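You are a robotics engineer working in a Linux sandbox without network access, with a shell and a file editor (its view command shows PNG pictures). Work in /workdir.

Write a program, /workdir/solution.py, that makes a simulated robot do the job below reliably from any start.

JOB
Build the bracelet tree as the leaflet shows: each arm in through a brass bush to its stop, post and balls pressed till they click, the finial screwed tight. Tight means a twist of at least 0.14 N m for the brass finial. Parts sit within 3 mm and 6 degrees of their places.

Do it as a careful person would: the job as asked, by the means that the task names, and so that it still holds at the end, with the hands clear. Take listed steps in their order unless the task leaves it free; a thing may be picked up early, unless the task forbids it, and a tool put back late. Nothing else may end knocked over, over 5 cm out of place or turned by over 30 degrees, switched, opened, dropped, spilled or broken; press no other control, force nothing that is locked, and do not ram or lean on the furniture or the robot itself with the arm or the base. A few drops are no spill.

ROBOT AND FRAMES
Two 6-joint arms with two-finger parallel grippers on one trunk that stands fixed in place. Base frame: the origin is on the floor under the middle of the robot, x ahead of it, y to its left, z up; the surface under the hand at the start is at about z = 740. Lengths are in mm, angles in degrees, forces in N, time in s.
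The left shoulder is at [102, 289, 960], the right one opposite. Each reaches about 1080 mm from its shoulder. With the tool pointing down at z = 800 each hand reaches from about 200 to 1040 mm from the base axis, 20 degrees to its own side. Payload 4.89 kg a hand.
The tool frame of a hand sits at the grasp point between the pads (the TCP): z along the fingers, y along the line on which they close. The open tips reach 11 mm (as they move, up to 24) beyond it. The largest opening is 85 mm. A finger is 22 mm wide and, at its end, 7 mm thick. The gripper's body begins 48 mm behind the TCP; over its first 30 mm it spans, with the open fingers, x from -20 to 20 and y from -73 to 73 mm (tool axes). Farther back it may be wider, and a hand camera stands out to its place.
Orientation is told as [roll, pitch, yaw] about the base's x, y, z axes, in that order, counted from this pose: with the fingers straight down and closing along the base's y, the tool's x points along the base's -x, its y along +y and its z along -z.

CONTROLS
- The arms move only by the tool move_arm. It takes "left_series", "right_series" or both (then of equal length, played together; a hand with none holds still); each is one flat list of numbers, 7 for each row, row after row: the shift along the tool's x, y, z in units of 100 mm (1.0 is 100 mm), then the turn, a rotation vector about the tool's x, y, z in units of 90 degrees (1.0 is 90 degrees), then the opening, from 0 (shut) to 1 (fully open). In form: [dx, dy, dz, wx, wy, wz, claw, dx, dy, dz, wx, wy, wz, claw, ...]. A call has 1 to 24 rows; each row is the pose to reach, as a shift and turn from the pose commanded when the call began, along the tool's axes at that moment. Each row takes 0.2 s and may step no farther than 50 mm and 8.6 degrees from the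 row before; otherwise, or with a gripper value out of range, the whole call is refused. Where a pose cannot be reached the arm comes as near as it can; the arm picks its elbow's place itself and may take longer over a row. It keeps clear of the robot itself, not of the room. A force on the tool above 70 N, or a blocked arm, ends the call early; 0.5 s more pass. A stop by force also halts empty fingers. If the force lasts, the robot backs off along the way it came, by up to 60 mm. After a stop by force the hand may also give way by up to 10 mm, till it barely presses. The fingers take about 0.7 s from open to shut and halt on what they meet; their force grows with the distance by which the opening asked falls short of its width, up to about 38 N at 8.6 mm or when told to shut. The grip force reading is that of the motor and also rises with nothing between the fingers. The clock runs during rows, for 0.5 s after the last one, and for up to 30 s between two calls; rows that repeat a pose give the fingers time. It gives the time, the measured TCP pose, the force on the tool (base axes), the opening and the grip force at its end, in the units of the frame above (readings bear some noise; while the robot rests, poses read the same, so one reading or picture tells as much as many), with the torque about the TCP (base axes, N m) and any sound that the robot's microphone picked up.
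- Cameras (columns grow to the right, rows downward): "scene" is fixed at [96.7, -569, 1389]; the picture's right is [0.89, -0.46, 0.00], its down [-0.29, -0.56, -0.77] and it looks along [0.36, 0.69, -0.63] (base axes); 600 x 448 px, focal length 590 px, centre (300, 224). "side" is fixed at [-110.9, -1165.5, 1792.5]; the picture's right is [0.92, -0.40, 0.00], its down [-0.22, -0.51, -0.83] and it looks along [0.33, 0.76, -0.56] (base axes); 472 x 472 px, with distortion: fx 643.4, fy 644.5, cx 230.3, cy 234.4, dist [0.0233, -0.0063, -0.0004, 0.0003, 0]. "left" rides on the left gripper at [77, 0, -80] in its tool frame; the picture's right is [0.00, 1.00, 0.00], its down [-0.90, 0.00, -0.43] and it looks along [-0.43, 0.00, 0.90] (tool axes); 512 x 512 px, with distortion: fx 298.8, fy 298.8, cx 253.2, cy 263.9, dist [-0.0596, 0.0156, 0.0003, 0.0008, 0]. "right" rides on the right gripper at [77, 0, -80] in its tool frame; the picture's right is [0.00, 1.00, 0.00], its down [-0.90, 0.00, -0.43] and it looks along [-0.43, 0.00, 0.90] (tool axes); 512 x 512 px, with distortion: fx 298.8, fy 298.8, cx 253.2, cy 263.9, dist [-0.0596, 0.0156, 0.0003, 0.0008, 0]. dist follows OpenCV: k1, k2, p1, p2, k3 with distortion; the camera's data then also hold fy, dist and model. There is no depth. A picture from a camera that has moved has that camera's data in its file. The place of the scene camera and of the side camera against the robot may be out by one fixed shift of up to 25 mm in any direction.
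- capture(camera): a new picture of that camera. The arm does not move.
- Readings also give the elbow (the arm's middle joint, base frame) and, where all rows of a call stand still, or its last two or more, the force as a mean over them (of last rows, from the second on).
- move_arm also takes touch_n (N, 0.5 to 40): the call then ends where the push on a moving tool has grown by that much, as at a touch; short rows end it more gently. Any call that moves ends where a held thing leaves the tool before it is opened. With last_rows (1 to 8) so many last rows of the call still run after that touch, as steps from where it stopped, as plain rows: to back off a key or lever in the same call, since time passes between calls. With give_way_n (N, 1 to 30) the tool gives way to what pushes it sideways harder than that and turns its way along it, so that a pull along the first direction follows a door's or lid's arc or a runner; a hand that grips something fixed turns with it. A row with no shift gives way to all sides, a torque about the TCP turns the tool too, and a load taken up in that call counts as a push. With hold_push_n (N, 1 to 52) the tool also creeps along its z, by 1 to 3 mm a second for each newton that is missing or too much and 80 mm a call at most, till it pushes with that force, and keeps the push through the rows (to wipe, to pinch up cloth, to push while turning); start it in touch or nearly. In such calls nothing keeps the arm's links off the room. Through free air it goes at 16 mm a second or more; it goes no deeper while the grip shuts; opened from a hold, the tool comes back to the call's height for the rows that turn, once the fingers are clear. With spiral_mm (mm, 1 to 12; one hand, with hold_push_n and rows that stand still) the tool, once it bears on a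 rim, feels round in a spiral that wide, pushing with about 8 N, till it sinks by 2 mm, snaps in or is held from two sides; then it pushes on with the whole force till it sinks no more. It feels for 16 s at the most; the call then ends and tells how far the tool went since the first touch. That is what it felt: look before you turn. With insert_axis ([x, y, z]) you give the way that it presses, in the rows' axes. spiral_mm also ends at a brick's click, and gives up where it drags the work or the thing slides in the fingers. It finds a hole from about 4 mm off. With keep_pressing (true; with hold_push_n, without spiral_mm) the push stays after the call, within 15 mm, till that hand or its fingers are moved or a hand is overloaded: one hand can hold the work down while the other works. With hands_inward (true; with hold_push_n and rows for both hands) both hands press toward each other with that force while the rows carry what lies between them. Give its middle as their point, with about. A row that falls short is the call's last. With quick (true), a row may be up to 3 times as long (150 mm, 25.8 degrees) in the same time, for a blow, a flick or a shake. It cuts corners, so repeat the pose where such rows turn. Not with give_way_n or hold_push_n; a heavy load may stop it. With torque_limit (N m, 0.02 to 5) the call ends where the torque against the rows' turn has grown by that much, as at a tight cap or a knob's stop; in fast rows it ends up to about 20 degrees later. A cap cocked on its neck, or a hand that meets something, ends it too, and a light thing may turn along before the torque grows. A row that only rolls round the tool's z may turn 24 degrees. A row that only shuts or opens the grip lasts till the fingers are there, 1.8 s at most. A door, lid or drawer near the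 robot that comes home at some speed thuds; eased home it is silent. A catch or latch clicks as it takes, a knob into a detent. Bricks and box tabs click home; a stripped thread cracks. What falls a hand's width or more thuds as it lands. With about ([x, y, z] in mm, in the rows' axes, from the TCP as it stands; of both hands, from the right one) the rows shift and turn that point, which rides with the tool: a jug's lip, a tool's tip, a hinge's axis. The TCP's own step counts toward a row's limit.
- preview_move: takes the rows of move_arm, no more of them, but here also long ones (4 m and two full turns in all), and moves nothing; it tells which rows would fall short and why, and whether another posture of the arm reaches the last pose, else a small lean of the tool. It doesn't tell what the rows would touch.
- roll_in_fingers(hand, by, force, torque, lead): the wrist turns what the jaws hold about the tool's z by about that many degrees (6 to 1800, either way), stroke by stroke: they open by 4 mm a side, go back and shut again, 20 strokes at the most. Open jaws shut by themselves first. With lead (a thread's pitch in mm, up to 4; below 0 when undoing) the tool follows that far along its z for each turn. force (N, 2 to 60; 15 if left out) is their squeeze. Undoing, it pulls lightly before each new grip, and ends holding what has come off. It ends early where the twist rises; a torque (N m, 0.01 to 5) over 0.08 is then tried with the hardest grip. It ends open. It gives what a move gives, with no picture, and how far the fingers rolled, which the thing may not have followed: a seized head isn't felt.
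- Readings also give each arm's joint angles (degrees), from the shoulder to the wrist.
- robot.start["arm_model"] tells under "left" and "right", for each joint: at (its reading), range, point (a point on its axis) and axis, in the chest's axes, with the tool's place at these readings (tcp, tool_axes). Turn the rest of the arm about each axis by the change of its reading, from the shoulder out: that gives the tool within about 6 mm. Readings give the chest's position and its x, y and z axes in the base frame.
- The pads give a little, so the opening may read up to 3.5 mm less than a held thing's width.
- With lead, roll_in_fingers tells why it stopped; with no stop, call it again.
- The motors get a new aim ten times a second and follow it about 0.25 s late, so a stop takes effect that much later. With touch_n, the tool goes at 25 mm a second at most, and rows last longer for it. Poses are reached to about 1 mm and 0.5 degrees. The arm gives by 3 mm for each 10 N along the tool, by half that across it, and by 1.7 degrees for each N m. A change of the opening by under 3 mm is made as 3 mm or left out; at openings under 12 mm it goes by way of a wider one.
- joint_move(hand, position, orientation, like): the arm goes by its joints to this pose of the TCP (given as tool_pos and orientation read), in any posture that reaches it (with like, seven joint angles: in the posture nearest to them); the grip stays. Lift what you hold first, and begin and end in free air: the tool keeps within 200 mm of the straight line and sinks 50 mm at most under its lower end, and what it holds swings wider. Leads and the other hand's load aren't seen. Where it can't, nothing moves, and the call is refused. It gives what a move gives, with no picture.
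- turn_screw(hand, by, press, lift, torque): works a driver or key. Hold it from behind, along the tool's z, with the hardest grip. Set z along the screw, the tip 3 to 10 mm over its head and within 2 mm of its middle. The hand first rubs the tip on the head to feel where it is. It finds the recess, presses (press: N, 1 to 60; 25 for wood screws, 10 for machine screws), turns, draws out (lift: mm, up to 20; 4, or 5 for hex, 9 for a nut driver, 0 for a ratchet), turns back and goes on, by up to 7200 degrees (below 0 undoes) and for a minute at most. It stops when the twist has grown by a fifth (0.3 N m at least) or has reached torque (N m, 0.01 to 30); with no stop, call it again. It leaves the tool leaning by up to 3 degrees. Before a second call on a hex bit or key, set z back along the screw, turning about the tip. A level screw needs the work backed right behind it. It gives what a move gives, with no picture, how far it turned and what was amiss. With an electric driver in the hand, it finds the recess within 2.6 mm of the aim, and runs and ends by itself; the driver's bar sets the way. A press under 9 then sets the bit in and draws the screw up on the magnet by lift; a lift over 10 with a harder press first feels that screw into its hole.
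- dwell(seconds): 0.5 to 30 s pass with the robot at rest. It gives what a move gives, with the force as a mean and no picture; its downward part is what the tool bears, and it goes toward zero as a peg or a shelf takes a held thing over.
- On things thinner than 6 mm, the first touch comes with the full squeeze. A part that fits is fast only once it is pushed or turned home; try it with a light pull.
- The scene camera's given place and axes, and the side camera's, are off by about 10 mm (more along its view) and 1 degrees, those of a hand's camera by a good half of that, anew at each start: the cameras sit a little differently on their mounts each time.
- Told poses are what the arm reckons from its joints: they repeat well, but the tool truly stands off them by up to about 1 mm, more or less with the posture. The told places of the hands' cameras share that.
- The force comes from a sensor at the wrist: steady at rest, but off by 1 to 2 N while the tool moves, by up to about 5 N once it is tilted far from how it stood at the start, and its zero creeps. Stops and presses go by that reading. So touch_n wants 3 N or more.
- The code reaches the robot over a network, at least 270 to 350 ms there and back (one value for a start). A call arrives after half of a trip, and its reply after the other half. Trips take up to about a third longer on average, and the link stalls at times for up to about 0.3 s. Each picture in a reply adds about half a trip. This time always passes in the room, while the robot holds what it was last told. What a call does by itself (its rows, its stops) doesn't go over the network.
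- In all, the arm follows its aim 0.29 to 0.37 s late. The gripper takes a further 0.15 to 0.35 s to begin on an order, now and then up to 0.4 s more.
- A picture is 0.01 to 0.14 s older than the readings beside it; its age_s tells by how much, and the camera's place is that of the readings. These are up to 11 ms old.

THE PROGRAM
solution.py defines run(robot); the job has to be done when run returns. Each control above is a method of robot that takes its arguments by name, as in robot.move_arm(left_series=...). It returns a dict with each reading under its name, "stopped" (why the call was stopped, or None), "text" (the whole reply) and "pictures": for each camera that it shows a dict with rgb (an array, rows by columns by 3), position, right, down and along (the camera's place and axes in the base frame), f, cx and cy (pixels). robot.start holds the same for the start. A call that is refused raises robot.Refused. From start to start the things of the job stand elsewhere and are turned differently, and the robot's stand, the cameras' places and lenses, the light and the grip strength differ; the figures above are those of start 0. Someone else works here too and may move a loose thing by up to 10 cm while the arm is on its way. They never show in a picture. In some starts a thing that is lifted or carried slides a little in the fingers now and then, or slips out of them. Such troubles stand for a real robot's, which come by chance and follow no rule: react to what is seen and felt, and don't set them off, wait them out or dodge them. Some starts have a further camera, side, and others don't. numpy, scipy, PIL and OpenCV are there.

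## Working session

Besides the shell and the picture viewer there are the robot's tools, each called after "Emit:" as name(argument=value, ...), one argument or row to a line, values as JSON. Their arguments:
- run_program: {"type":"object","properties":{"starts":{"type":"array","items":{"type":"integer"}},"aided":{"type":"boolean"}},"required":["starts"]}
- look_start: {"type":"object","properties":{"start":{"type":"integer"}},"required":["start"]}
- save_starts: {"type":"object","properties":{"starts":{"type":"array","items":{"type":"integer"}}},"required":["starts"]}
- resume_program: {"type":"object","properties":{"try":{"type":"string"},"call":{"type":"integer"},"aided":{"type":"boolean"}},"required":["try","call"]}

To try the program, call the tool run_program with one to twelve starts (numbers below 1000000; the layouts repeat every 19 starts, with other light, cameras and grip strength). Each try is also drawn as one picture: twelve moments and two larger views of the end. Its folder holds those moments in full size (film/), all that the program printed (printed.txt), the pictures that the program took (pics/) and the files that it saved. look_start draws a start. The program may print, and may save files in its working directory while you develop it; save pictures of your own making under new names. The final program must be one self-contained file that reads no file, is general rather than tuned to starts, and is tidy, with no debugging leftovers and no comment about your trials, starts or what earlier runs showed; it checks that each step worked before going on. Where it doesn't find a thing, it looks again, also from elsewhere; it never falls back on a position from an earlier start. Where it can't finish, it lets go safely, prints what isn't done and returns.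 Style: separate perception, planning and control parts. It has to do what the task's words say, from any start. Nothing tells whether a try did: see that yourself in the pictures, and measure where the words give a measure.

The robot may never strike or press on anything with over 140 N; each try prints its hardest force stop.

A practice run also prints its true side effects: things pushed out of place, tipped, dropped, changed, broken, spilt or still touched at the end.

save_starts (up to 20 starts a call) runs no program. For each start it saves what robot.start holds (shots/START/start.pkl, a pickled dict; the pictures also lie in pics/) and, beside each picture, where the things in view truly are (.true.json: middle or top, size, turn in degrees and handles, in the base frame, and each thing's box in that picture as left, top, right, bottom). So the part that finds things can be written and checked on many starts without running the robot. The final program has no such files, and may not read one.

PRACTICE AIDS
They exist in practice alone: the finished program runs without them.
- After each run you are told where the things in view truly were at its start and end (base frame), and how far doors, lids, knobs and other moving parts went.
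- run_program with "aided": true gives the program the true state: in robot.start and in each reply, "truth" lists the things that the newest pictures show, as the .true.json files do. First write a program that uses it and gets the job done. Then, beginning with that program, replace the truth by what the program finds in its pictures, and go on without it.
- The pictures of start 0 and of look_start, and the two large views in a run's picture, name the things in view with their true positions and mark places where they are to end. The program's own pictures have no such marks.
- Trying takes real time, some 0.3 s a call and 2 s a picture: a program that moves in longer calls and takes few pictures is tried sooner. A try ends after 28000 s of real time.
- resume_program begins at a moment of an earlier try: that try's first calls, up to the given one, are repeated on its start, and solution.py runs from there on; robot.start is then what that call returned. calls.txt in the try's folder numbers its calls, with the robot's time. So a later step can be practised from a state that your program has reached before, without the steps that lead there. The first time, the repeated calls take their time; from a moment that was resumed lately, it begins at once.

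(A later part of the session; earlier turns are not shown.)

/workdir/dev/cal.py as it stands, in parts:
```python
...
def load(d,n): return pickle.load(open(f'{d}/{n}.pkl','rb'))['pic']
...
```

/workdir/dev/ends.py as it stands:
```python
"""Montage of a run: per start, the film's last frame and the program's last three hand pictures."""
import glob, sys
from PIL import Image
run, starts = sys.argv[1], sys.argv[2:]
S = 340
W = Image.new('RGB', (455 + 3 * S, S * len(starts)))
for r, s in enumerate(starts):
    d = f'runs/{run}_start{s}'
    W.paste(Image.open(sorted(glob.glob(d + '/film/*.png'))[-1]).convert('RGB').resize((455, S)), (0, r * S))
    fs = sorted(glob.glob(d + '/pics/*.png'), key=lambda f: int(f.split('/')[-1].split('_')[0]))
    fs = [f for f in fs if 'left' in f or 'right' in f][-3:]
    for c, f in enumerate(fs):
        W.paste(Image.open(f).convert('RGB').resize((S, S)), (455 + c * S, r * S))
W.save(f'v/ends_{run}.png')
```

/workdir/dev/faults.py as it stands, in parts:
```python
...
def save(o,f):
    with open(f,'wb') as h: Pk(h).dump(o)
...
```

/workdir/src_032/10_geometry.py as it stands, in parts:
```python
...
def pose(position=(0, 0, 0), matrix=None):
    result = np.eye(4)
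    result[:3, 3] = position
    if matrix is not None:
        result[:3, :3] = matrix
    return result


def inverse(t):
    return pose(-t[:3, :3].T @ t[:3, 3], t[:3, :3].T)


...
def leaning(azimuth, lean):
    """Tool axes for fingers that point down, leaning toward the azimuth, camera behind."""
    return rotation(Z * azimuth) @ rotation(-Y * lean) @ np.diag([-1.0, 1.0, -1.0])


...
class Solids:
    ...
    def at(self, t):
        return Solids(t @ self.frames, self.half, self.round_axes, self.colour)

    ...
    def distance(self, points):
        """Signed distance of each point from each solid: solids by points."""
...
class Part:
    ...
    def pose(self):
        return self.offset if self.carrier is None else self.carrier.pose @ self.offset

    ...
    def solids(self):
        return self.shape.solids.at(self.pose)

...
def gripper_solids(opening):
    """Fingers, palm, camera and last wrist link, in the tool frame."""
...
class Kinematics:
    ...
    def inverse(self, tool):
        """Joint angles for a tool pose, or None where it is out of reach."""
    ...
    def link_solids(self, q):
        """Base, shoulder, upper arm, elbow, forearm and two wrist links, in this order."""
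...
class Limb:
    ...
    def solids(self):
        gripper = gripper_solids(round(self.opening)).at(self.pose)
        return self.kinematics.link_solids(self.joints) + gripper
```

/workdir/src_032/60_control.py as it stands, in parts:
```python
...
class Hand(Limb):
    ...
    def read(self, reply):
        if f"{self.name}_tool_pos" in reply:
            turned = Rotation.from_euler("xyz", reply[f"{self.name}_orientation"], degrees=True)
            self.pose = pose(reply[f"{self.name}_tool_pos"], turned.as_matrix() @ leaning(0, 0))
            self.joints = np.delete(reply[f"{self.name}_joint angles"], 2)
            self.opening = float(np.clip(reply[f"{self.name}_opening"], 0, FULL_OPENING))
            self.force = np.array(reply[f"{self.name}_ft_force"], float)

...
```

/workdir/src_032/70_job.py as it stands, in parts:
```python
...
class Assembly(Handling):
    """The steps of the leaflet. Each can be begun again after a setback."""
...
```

```bash
cd /workdir && cat > dev/camgap.py <<'E'
exec(open('/workdir/dev/lib.py').read())
import pickle
np.set_printoptions(precision=0,suppress=True)
for s in range(1000,1040):
    st=pickle.load(open(f'shots/{s}/start.pkl','rb'))
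    class R: start=st; Refused=Exception
    A=Assembly(R)
    out=[]
    for name in ('scene','side'):
        if name not in st['pictures']: continue
        c=np.array(st['pictures'][name]['position'],float)
        g=[]
        for h in A.hands:
            tool=pose((330,h.kinematics.side*560,1170),leaning(0,0))
            S=h.kinematics.link_solids(h.kinematics.inverse(tool))+gripper_solids(85).at(tool)
            g.append((h.solids.distance(c[None]).min(),S.distance(c[None]).min()))
        g=np.min(g,0)
        out.append(f'{name} {c} start {g[0]:.0f} park {g[1]:.0f}')
    print(s,s%19,' | '.join(out))
E
python3 dev/camgap.py 2>&1 | tail -45
```

```text
1000 12 scene [  94. -787. 1362.] start 282 park 180 | side [ -177. -1381.  1730.] start 972 park 882
1001 13 scene [  64. -605. 1412.] start 134 park 62 | side [ -274. -1202.  1726.] start 879 park 777
1002 14 scene [   0.   11. 1455.] start 238 park 137 | side [ 737. -355. 1608.] start 357 park 441
1003 15 scene [ 219. -750. 1360.] start 293 park 151 | side [  127. -1402.  1717.] start 962 park 834
1004 16 scene [ 128. -672. 1365.] start 199 park 64 | side [ 736. -582. 1364.] start 327 park 346
1005 17 scene [  24. -606. 1426.] start 123 park 94 | side [ 660. -994. 1522.] start 588 park 504
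1006 18 scene [  126. -1015.  2123.] start 869 park 788 | side [ 162.  124. 1793.] start 376 park 408
1007 0 scene [ 328. -565. 1452.] start 185 park -14 | side [ 213.  397. 1748.] start 329 park 296
1008 1 scene [ 874. -287. 1452.] start 330 park 560 | side [ 376.  337. 1826.] start 535 park 393
1009 2 scene [ 399. -788. 1849.] start 552 park 433 | side [-335. -731. 2174.] start 944 park 864
1010 3 scene [ 138. -693. 1366.] start 221 park 80 | side [  -28. -1320.  1743.] start 908 park 788
1011 4 scene [ 139. -704. 1428.] start 208 park 84 | side [ -136. -1253.  1857.] start 900 park 814
1012 5 scene [ 223. -629. 1345.] start 193 park 69 | side [ -401. -1099.  1700.] start 925 park 774
1013 6 scene [ 329. -593. 1460.] start 210 park -5 | side [ 125.  -18. 1740.] start 359 park 368
1014 7 scene [ 114. -612. 1348.] start 136 park 33 | side [  415. -1305.  1725.] start 929 park 749
1015 8 scene [ 102. -608. 1423.] start 122 park 33 | side [ 282.  257. 1682.] start 274 park 290
1016 9 scene [  35.  191. 1751.] start 314 park 359 | side [ 705.  504. 1638.] start 368 park 382
1017 10 scene [  95. -575. 1374.] start 115 park 19 | side [  407. -1268.  1756.] start 916 park 728
1018 11 scene [ 264. -698. 1404.] start 229 park 94 | side [ -332. -1142.  1814.] start 884 park 803
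1019 12 scene [ 134. -521. 1648.] start 212 park 196 | side [  251. -1272.  1217.] start 807 park 641
1020 13 scene [ 315. -667. 1446.] start 243 park 49 | side [  226. -1258.  1897.] start 918 park 794
1021 14 scene [ 154. -691. 1854.] start 469 park 411 | side [  81.  -65. 1714.] start 334 park 329
1022 15 scene [ 121. -701. 1422.] start 218 park 86 | side [ 610. -447. 1663.] start 357 park 330
1023 16 scene [ 154.  -23. 1820.] start 428 park 447 | side [-208. -757. 1685.] start 518 park 439
1024 17 scene [  48. -629. 1436.] start 149 park 89 | side [ -201. -1179.  1880.] start 874 park 794
1025 18 scene [ -81. -502. 1470.] start 212 park 146 | side [ 141.  163. 1796.] start 361 park 408
1026 0 scene [ 337. -567. 1449.] start 188 park -16 | side [ 220.  105. 1793.] start 381 park 422
1027 1 scene [ 956. -231. 1454.] start 479 park 658 | side [ 357.  413. 1822.] start 429 park 371
1028 2 scene [  16. -600. 1421.] start 116 park 98 | side [ 170.  -86. 1759.] start 354 park 378
1029 3 scene [ -287. -1037.  1986.] start 904 park 808 | side [ -18.   10. 1742.] start 385 park 382
1030 4 scene [  814. -1266.  1964.] start 1149 park 957 | side [ 190.  193. 1743.] start 313 park 367
1031 5 scene [ 235. -639. 1881.] start 516 park 424 | side [ 158.  -50. 1780.] start 384 park 403
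1032 6 scene [ 212. -652. 1334.] start 204 park 85 | side [   37. -1289.  1689.] start 859 park 727
1033 7 scene [ 362. -578. 1463.] start 222 park -2 | side [ -34. -188. 2018.] start 584 park 627
1034 8 scene [ 672. -445. 1595.] start 320 park 347 | side [ 213. -118. 1718.] start 341 park 347
1035 9 scene [ 217. -673. 1364.] start 216 park 88 | side [   92. -1313.  1734.] start 900 park 760
1036 10 scene [ 290. -496. 1539.] start 157 park 82 | side [ 120.  234. 1779.] start 334 park 397
1037 11 scene [  467. -1106.  2088.] start 963 park 814 | side [ 183. -764. 1245.] start 307 park 187
1038 12 scene [ 171. -748. 1462.] start 279 park 134 | side [  -34. -1308.  1916.] start 954 park 861
1039 13 scene [ 140. -670. 1370.] start 184 park 57 | side [ -102. -1268.  1751.] start 875 park 766
```

```bash
cd /workdir && python3 - <<'E'
import pickle, numpy as np
from PIL import Image, ImageDraw
ims=[]
for s in (1001,1014,1017,1010):
    st=pickle.load(open(f'shots/{s}/start.pkl','rb')); a,b=st['pictures']['scene'],st['pictures']['side']
    d=np.array(a['position'])-np.array(b['position']); z=d@np.array(b['along'])
    u=b['cx']+b['f']*(d@np.array(b['right']))/z; v=b['cy']+b['f']*(d@np.array(b['down']))/z
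    im=Image.fromarray(np.asarray(b['rgb'],np.uint8)); r=b['f']*45/z
    ImageDraw.Draw(im).ellipse((u-r,v-r,u+r,v+r),outline='red',width=2); print(s,round(u),round(v),round(z),im.size)
    ims.append(im.resize((380,380)))
W=Image.new('RGB',(1520,380))
for i,im in enumerate(ims): W.paste(im,(380*i,0))
W.save('v/cam_body.png')
E
```

```text
1001 223 137 746 (472, 472)
1014 10 168 795 (472, 472)
1017 12 180 803 (472, 472)
1010 191 202 747 (472, 472)
```

View /workdir/v/cam_body.png

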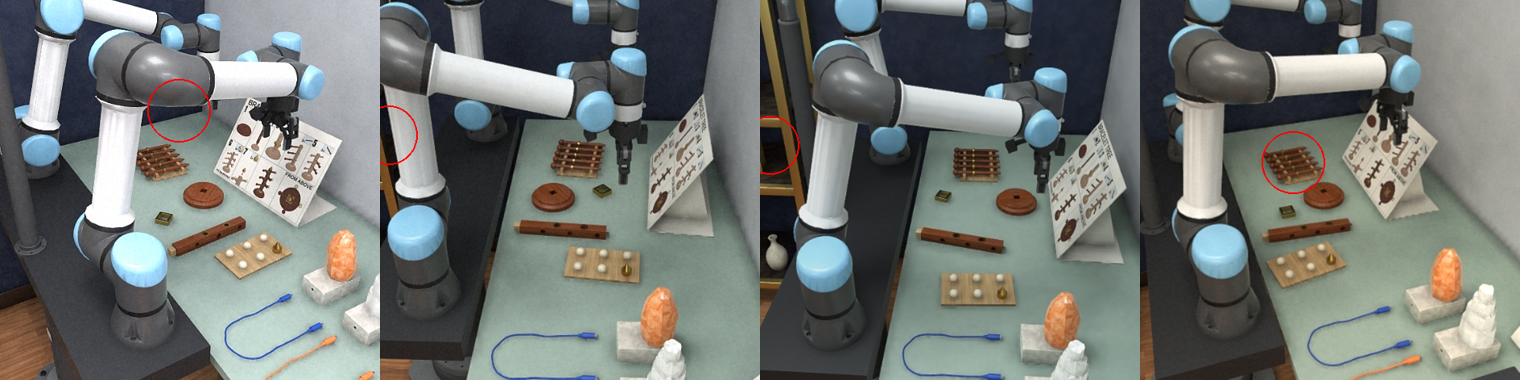

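Emit:
run_program(
  starts=[116,117,118],
)

```text
start 116: the program ran to its end; ended at 2324 s after 1143 calls; force stops 0; side effects: none; picture: runs/037_start116/film.png
truly, at the start (base frame, mm): weighted tree foot middle [486.0, 17.0, 755.0], turned 121.0 degrees; square collar middle [318.0, 41.0, 748.0], turned 22.0 degrees; cross arm middle [325.0, 337.0, 765.0], turned -64.0 degrees; cross arm middle [343.0, 299.0, 765.0], turned -64.0 degrees; cross arm middle [362.0, 262.0, 765.0], turned -64.0 degrees; cross arm middle [380.0, 225.0, 765.0], turned -64.0 degrees; cross arm middle [399.0, 186.0, 765.0], turned -64.0 degrees; tree post middle [403.0, -163.0, 755.0], turned -87.0 degrees; end ball middle [431.0, -250.0, 758.0], turned -107.0 degrees; end ball middle [414.0, -308.0, 758.0], turned -107.0 degrees; end ball middle [493.0, -269.0, 758.0], turned -107.0 degrees; end ball middle [476.0, -327.0, 758.0], turned -107.0 degrees; end ball middle [555.0, -288.0, 758.0], turned -107.0 degrees; brass finial middle [538.0, -345.0, 765.0], turned -107.0 degrees; leaflet middle [722.0, 121.0, 873.0], turned -96.0 degrees; knob board middle [485.0, -298.0, 747.0], turned -107.0 degrees
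truly, at the end (base frame, mm): weighted tree foot middle [487.0, 20.0, 755.0], turned -17.0 degrees; square collar middle [487.0, 20.0, 778.0], turned -108.0 degrees; cross arm middle [482.0, 21.0, 959.0], turned -107.0 degrees; cross arm middle [482.0, 21.0, 879.0], turned -107.0 degrees; cross arm middle [489.0, 25.0, 999.0], turned 163.0 degrees; cross arm middle [489.0, 26.0, 919.0], turned 163.0 degrees; cross arm middle [489.0, 26.0, 839.0], turned 162.0 degrees; tree post middle [487.0, 20.0, 893.0], turned -107.0 degrees; end ball middle [567.0, -5.0, 879.0], turned 73.0 degrees; end ball middle [463.0, -59.0, 919.0], turned -17.0 degrees; end ball middle [567.0, -5.0, 959.0], turned 73.0 degrees; end ball middle [463.0, -60.0, 999.0], turned -17.0 degrees; end ball middle [462.0, -59.0, 839.0], turned 161.0 degrees; brass finial middle [487.0, 20.0, 1042.0], turned -66.0 degrees; blue lead middle [311.0, -540.0, 743.0]; blue plug middle [444.0, -598.0, 747.0], turned -90.0 degrees
setback: the arm met the rim of its bush
the bracelet tree is built

start 117: the program ran to its end; ended at 2414 s after 1198 calls; force stops 0; side effects: none; picture: runs/037_start117/film.png
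truly, at the start (base frame, mm): weighted tree foot middle [464.0, 60.0, 755.0], turned 105.0 degrees; square collar middle [322.0, 11.0, 748.0], turned 90.0 degrees; cross arm middle [413.0, 374.0, 765.0], turned -87.0 degrees; cross arm middle [415.0, 333.0, 765.0], turned -87.0 degrees; cross arm middle [417.0, 291.0, 765.0], turned -87.0 degrees; cross arm middle [420.0, 250.0, 765.0], turned -87.0 degrees; cross arm middle [422.0, 207.0, 765.0], turned -87.0 degrees; tree post middle [355.0, -113.0, 755.0], turned -95.0 degrees; end ball middle [239.0, -227.0, 758.0], turned -81.0 degrees; end ball middle [248.0, -286.0, 758.0], turned -81.0 degrees; end ball middle [303.0, -217.0, 758.0], turned -81.0 degrees; end ball middle [312.0, -276.0, 758.0], turned -81.0 degrees; end ball middle [367.0, -207.0, 758.0], turned -81.0 degrees; brass finial middle [376.0, -267.0, 765.0], turned -81.0 degrees; leaflet middle [710.0, 83.0, 873.0], turned -91.0 degrees; salt lamp middle [574.0, -511.0, 835.0], turned -90.0 degrees
truly, at the end (base frame, mm): weighted tree foot middle [463.0, 58.0, 755.0], turned 79.0 degrees; square collar middle [463.0, 58.0, 778.0], turned 169.0 degrees; cross arm middle [457.0, 60.0, 959.0], turned -101.0 degrees; cross arm middle [457.0, 60.0, 879.0], turned -101.0 degrees; cross arm middle [464.0, 65.0, 999.0], turned 169.0 degrees; cross arm middle [464.0, 64.0, 919.0], turned 169.0 degrees; cross arm middle [464.0, 65.0, 839.0], turned 169.0 degrees; tree post middle [463.0, 58.0, 893.0], turned -101.0 degrees; end ball middle [447.0, -23.0, 839.0], turned -11.0 degrees; end ball middle [447.0, -22.0, 999.0], turned -11.0 degrees; end ball middle [545.0, 43.0, 959.0], turned 79.0 degrees; end ball middle [447.0, -23.0, 919.0],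 turned -11.0 degrees; end ball middle [545.0, 43.0, 879.0], turned 79.0 degrees; brass finial middle [463.0, 58.0, 1042.0], turned -34.0 degrees; blue lead middle [311.0, -540.0, 743.0]; blue plug middle [444.0, -598.0, 747.0], turned -90.0 degrees
setback: the collar met the top of the post
the bracelet tree is built

start 118: the program ran to its end; ended at 2236 s after 1130 calls; force stops 0; side effects: none; picture: runs/037_start118/film.png
truly, at the start (base frame, mm): weighted tree foot middle [541.0, -3.0, 755.0], turned -60.0 degrees; square collar middle [295.0, 95.0, 748.0], turned -96.0 degrees; cross arm middle [477.0, 316.0, 765.0], turned -64.0 degrees; cross arm middle [495.0, 278.0, 765.0], turned -64.0 degrees; cross arm middle [513.0, 240.0, 765.0], turned -64.0 degrees; cross arm middle [531.0, 204.0, 765.0], turned -64.0 degrees; cross arm middle [550.0, 165.0, 765.0], turned -64.0 degrees; tree post middle [457.0, -197.0, 755.0], turned -97.0 degrees; end ball middle [441.0, -360.0, 758.0], turned -64.0 degrees; end ball middle [467.0, -413.0, 758.0], turned -64.0 degrees; end ball middle [499.0, -331.0, 758.0], turned -64.0 degrees; end ball middle [525.0, -385.0, 758.0], turned -64.0 degrees; end ball middle [557.0, -302.0, 758.0], turned -64.0 degrees; brass finial middle [584.0, -356.0, 765.0], turned -64.0 degrees; knob board middle [512.0, -358.0, 747.0], turned -64.0 degrees; salt lamp middle [624.0, -561.0, 835.0], turned -90.0 degrees
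truly, at the end (base frame, mm): weighted tree foot middle [533.0, -4.0, 755.0], turned 169.0 degrees; square collar middle [532.0, -5.0, 778.0], turned -11.0 degrees; cross arm middle [527.0, -3.0, 959.0], turned -101.0 degrees; cross arm middle [527.0, -3.0, 879.0], turned -101.0 degrees; cross arm middle [534.0, 2.0, 999.0], turned 169.0 degrees; cross arm middle [533.0, 2.0, 919.0], turned 169.0 degrees; cross arm middle [534.0, 2.0, 839.0], turned 169.0 degrees; tree post middle [533.0, -4.0, 893.0], turned -101.0 degrees; end ball middle [517.0, -86.0, 839.0], turned -11.0 degrees; end ball middle [517.0, -86.0, 999.0], turned -11.0 degrees; end ball middle [614.0, -20.0, 959.0], turned 79.0 degrees; end ball middle [517.0, -86.0, 919.0], turned -11.0 degrees; end ball middle [614.0, -20.0, 879.0], turned 79.0 degrees; brass finial middle [533.0, -4.0, 1042.0], turned 1.0 degrees; blue lead middle [361.0, -590.0, 743.0]
setback: the collar slipped out of the left hand
setback: arms had slid back from their stops
the bracelet tree is built
```

```bash
cd /workdir && python3 dev/ends.py 037 116 117 118 && md5sum solution.py dev/final_035.py && cat runs/03[3-7]_start*/printed.txt | sort | uniq -c | sort -rn; echo; grep -l slipped runs/03[3-7]_start*/printed.txt | tr '\n' ' '; echo; grep -n -i -E "open\(|pickle|truth|import |\.save\(|start [0-9]|trial|debug" solution.py; sed -n 1,30p solution.py
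```

```text
904d048f814d3aeda9010f34a64aab91  solution.py
904d048f814d3aeda9010f34a64aab91  dev/final_035.py
     19 the bracelet tree is built
     11 setback: the ball slipped out of the right hand
      8 setback: arms had slid back from their stops
      7 setback: the arm met the rim of its bush
      2 setback: the finial slipped out of the right hand
      2 setback: the ball met the pin off its hole
      1 setback: the right hand shut on 0 mm, not 24
      1 setback: the post slipped out of the right hand
      1 setback: the fingers met something above the post
      1 setback: the collar slipped out of the left hand
      1 setback: the collar met the top of the post

runs/034_start104/printed.txt runs/034_start107/printed.txt runs/035_start108/printed.txt runs/035_start110/printed.txt runs/035_start111/printed.txt runs/036_start112/printed.txt runs/036_start113/printed.txt runs/037_start118/printed.txt 
7:import contextlib
8:import copy
9:import functools
10:import itertools
11:import math
12:import re
14:import cv2
15:import numpy as np
16:from scipy import ndimage
17:from scipy.optimize import least_squares
18:from scipy.spatial.transform import Rotation
"""Builds the bracelet tree with two arms.

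The parts of this file: geometry (frames, solids, shapes of the parts and of the robot),
perception (cameras, calibration, finding and measuring), planning (clearance, paths, choice of
views), control (moves and grips), and the steps of the job. Units: mm, degrees, N.
"""
import contextlib
import copy
import functools
import itertools
import math
import re

import cv2
import numpy as np
from scipy import ndimage
from scipy.optimize import least_squares
from scipy.spatial.transform import Rotation

# ----------------------------------------------------------------------------------------------
# Geometry
# ----------------------------------------------------------------------------------------------

X, Y, Z = np.eye(3)
ORIGIN = np.zeros(3)
HANDS = ("left", "right")
TABLE = 740.0


class Setback(Exception):
```

View /workdir/v/ends_037.png

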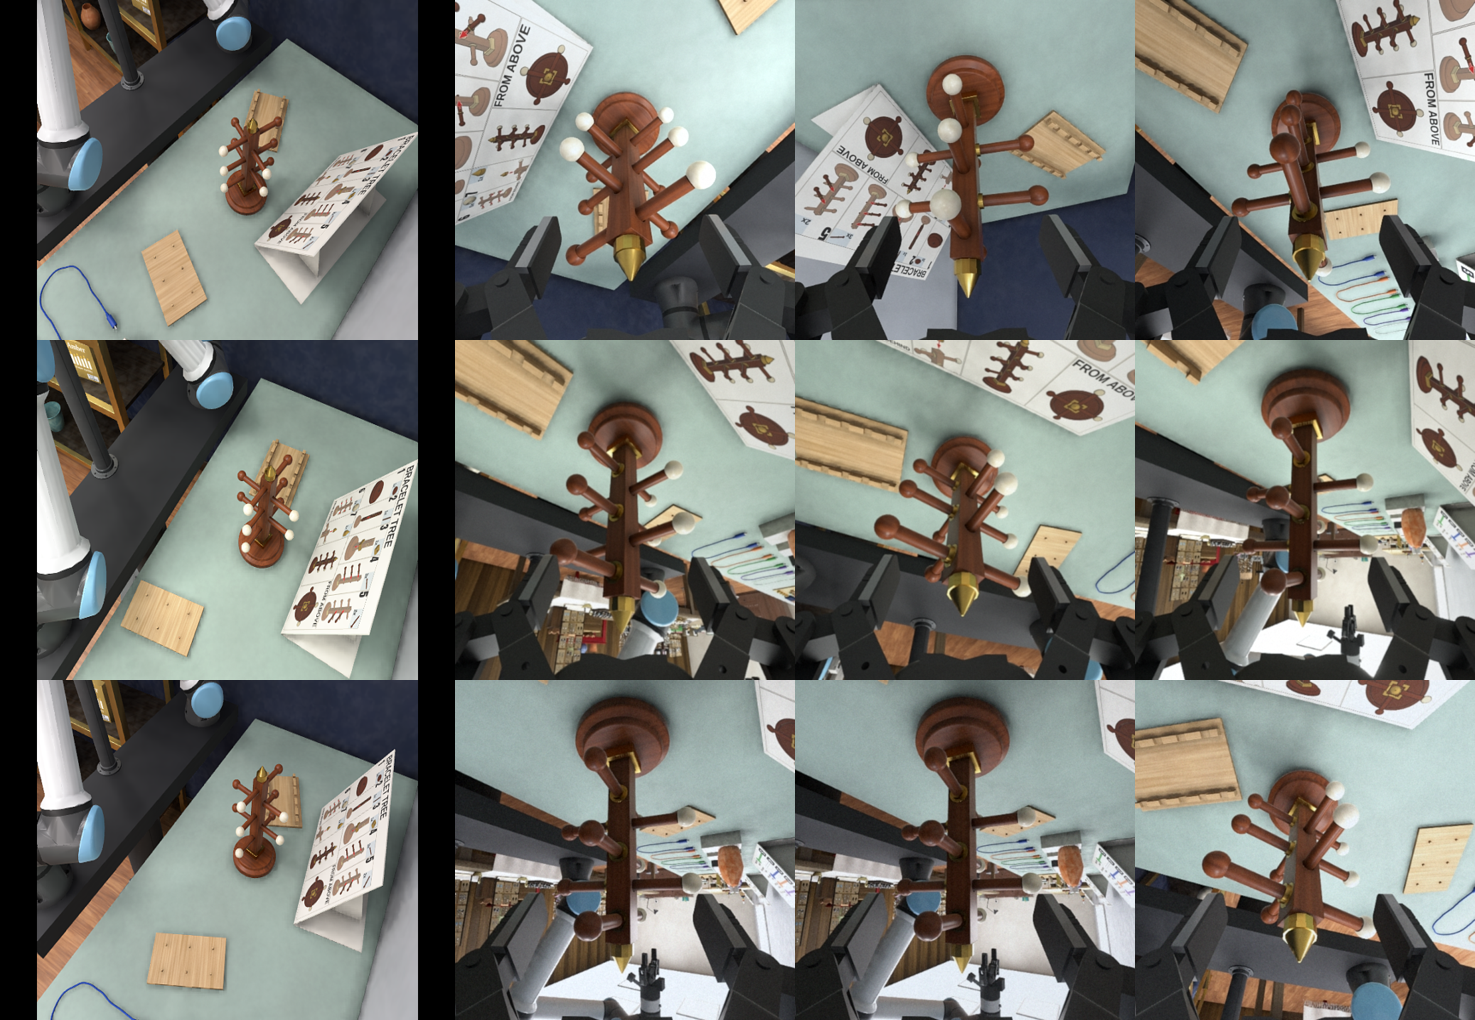

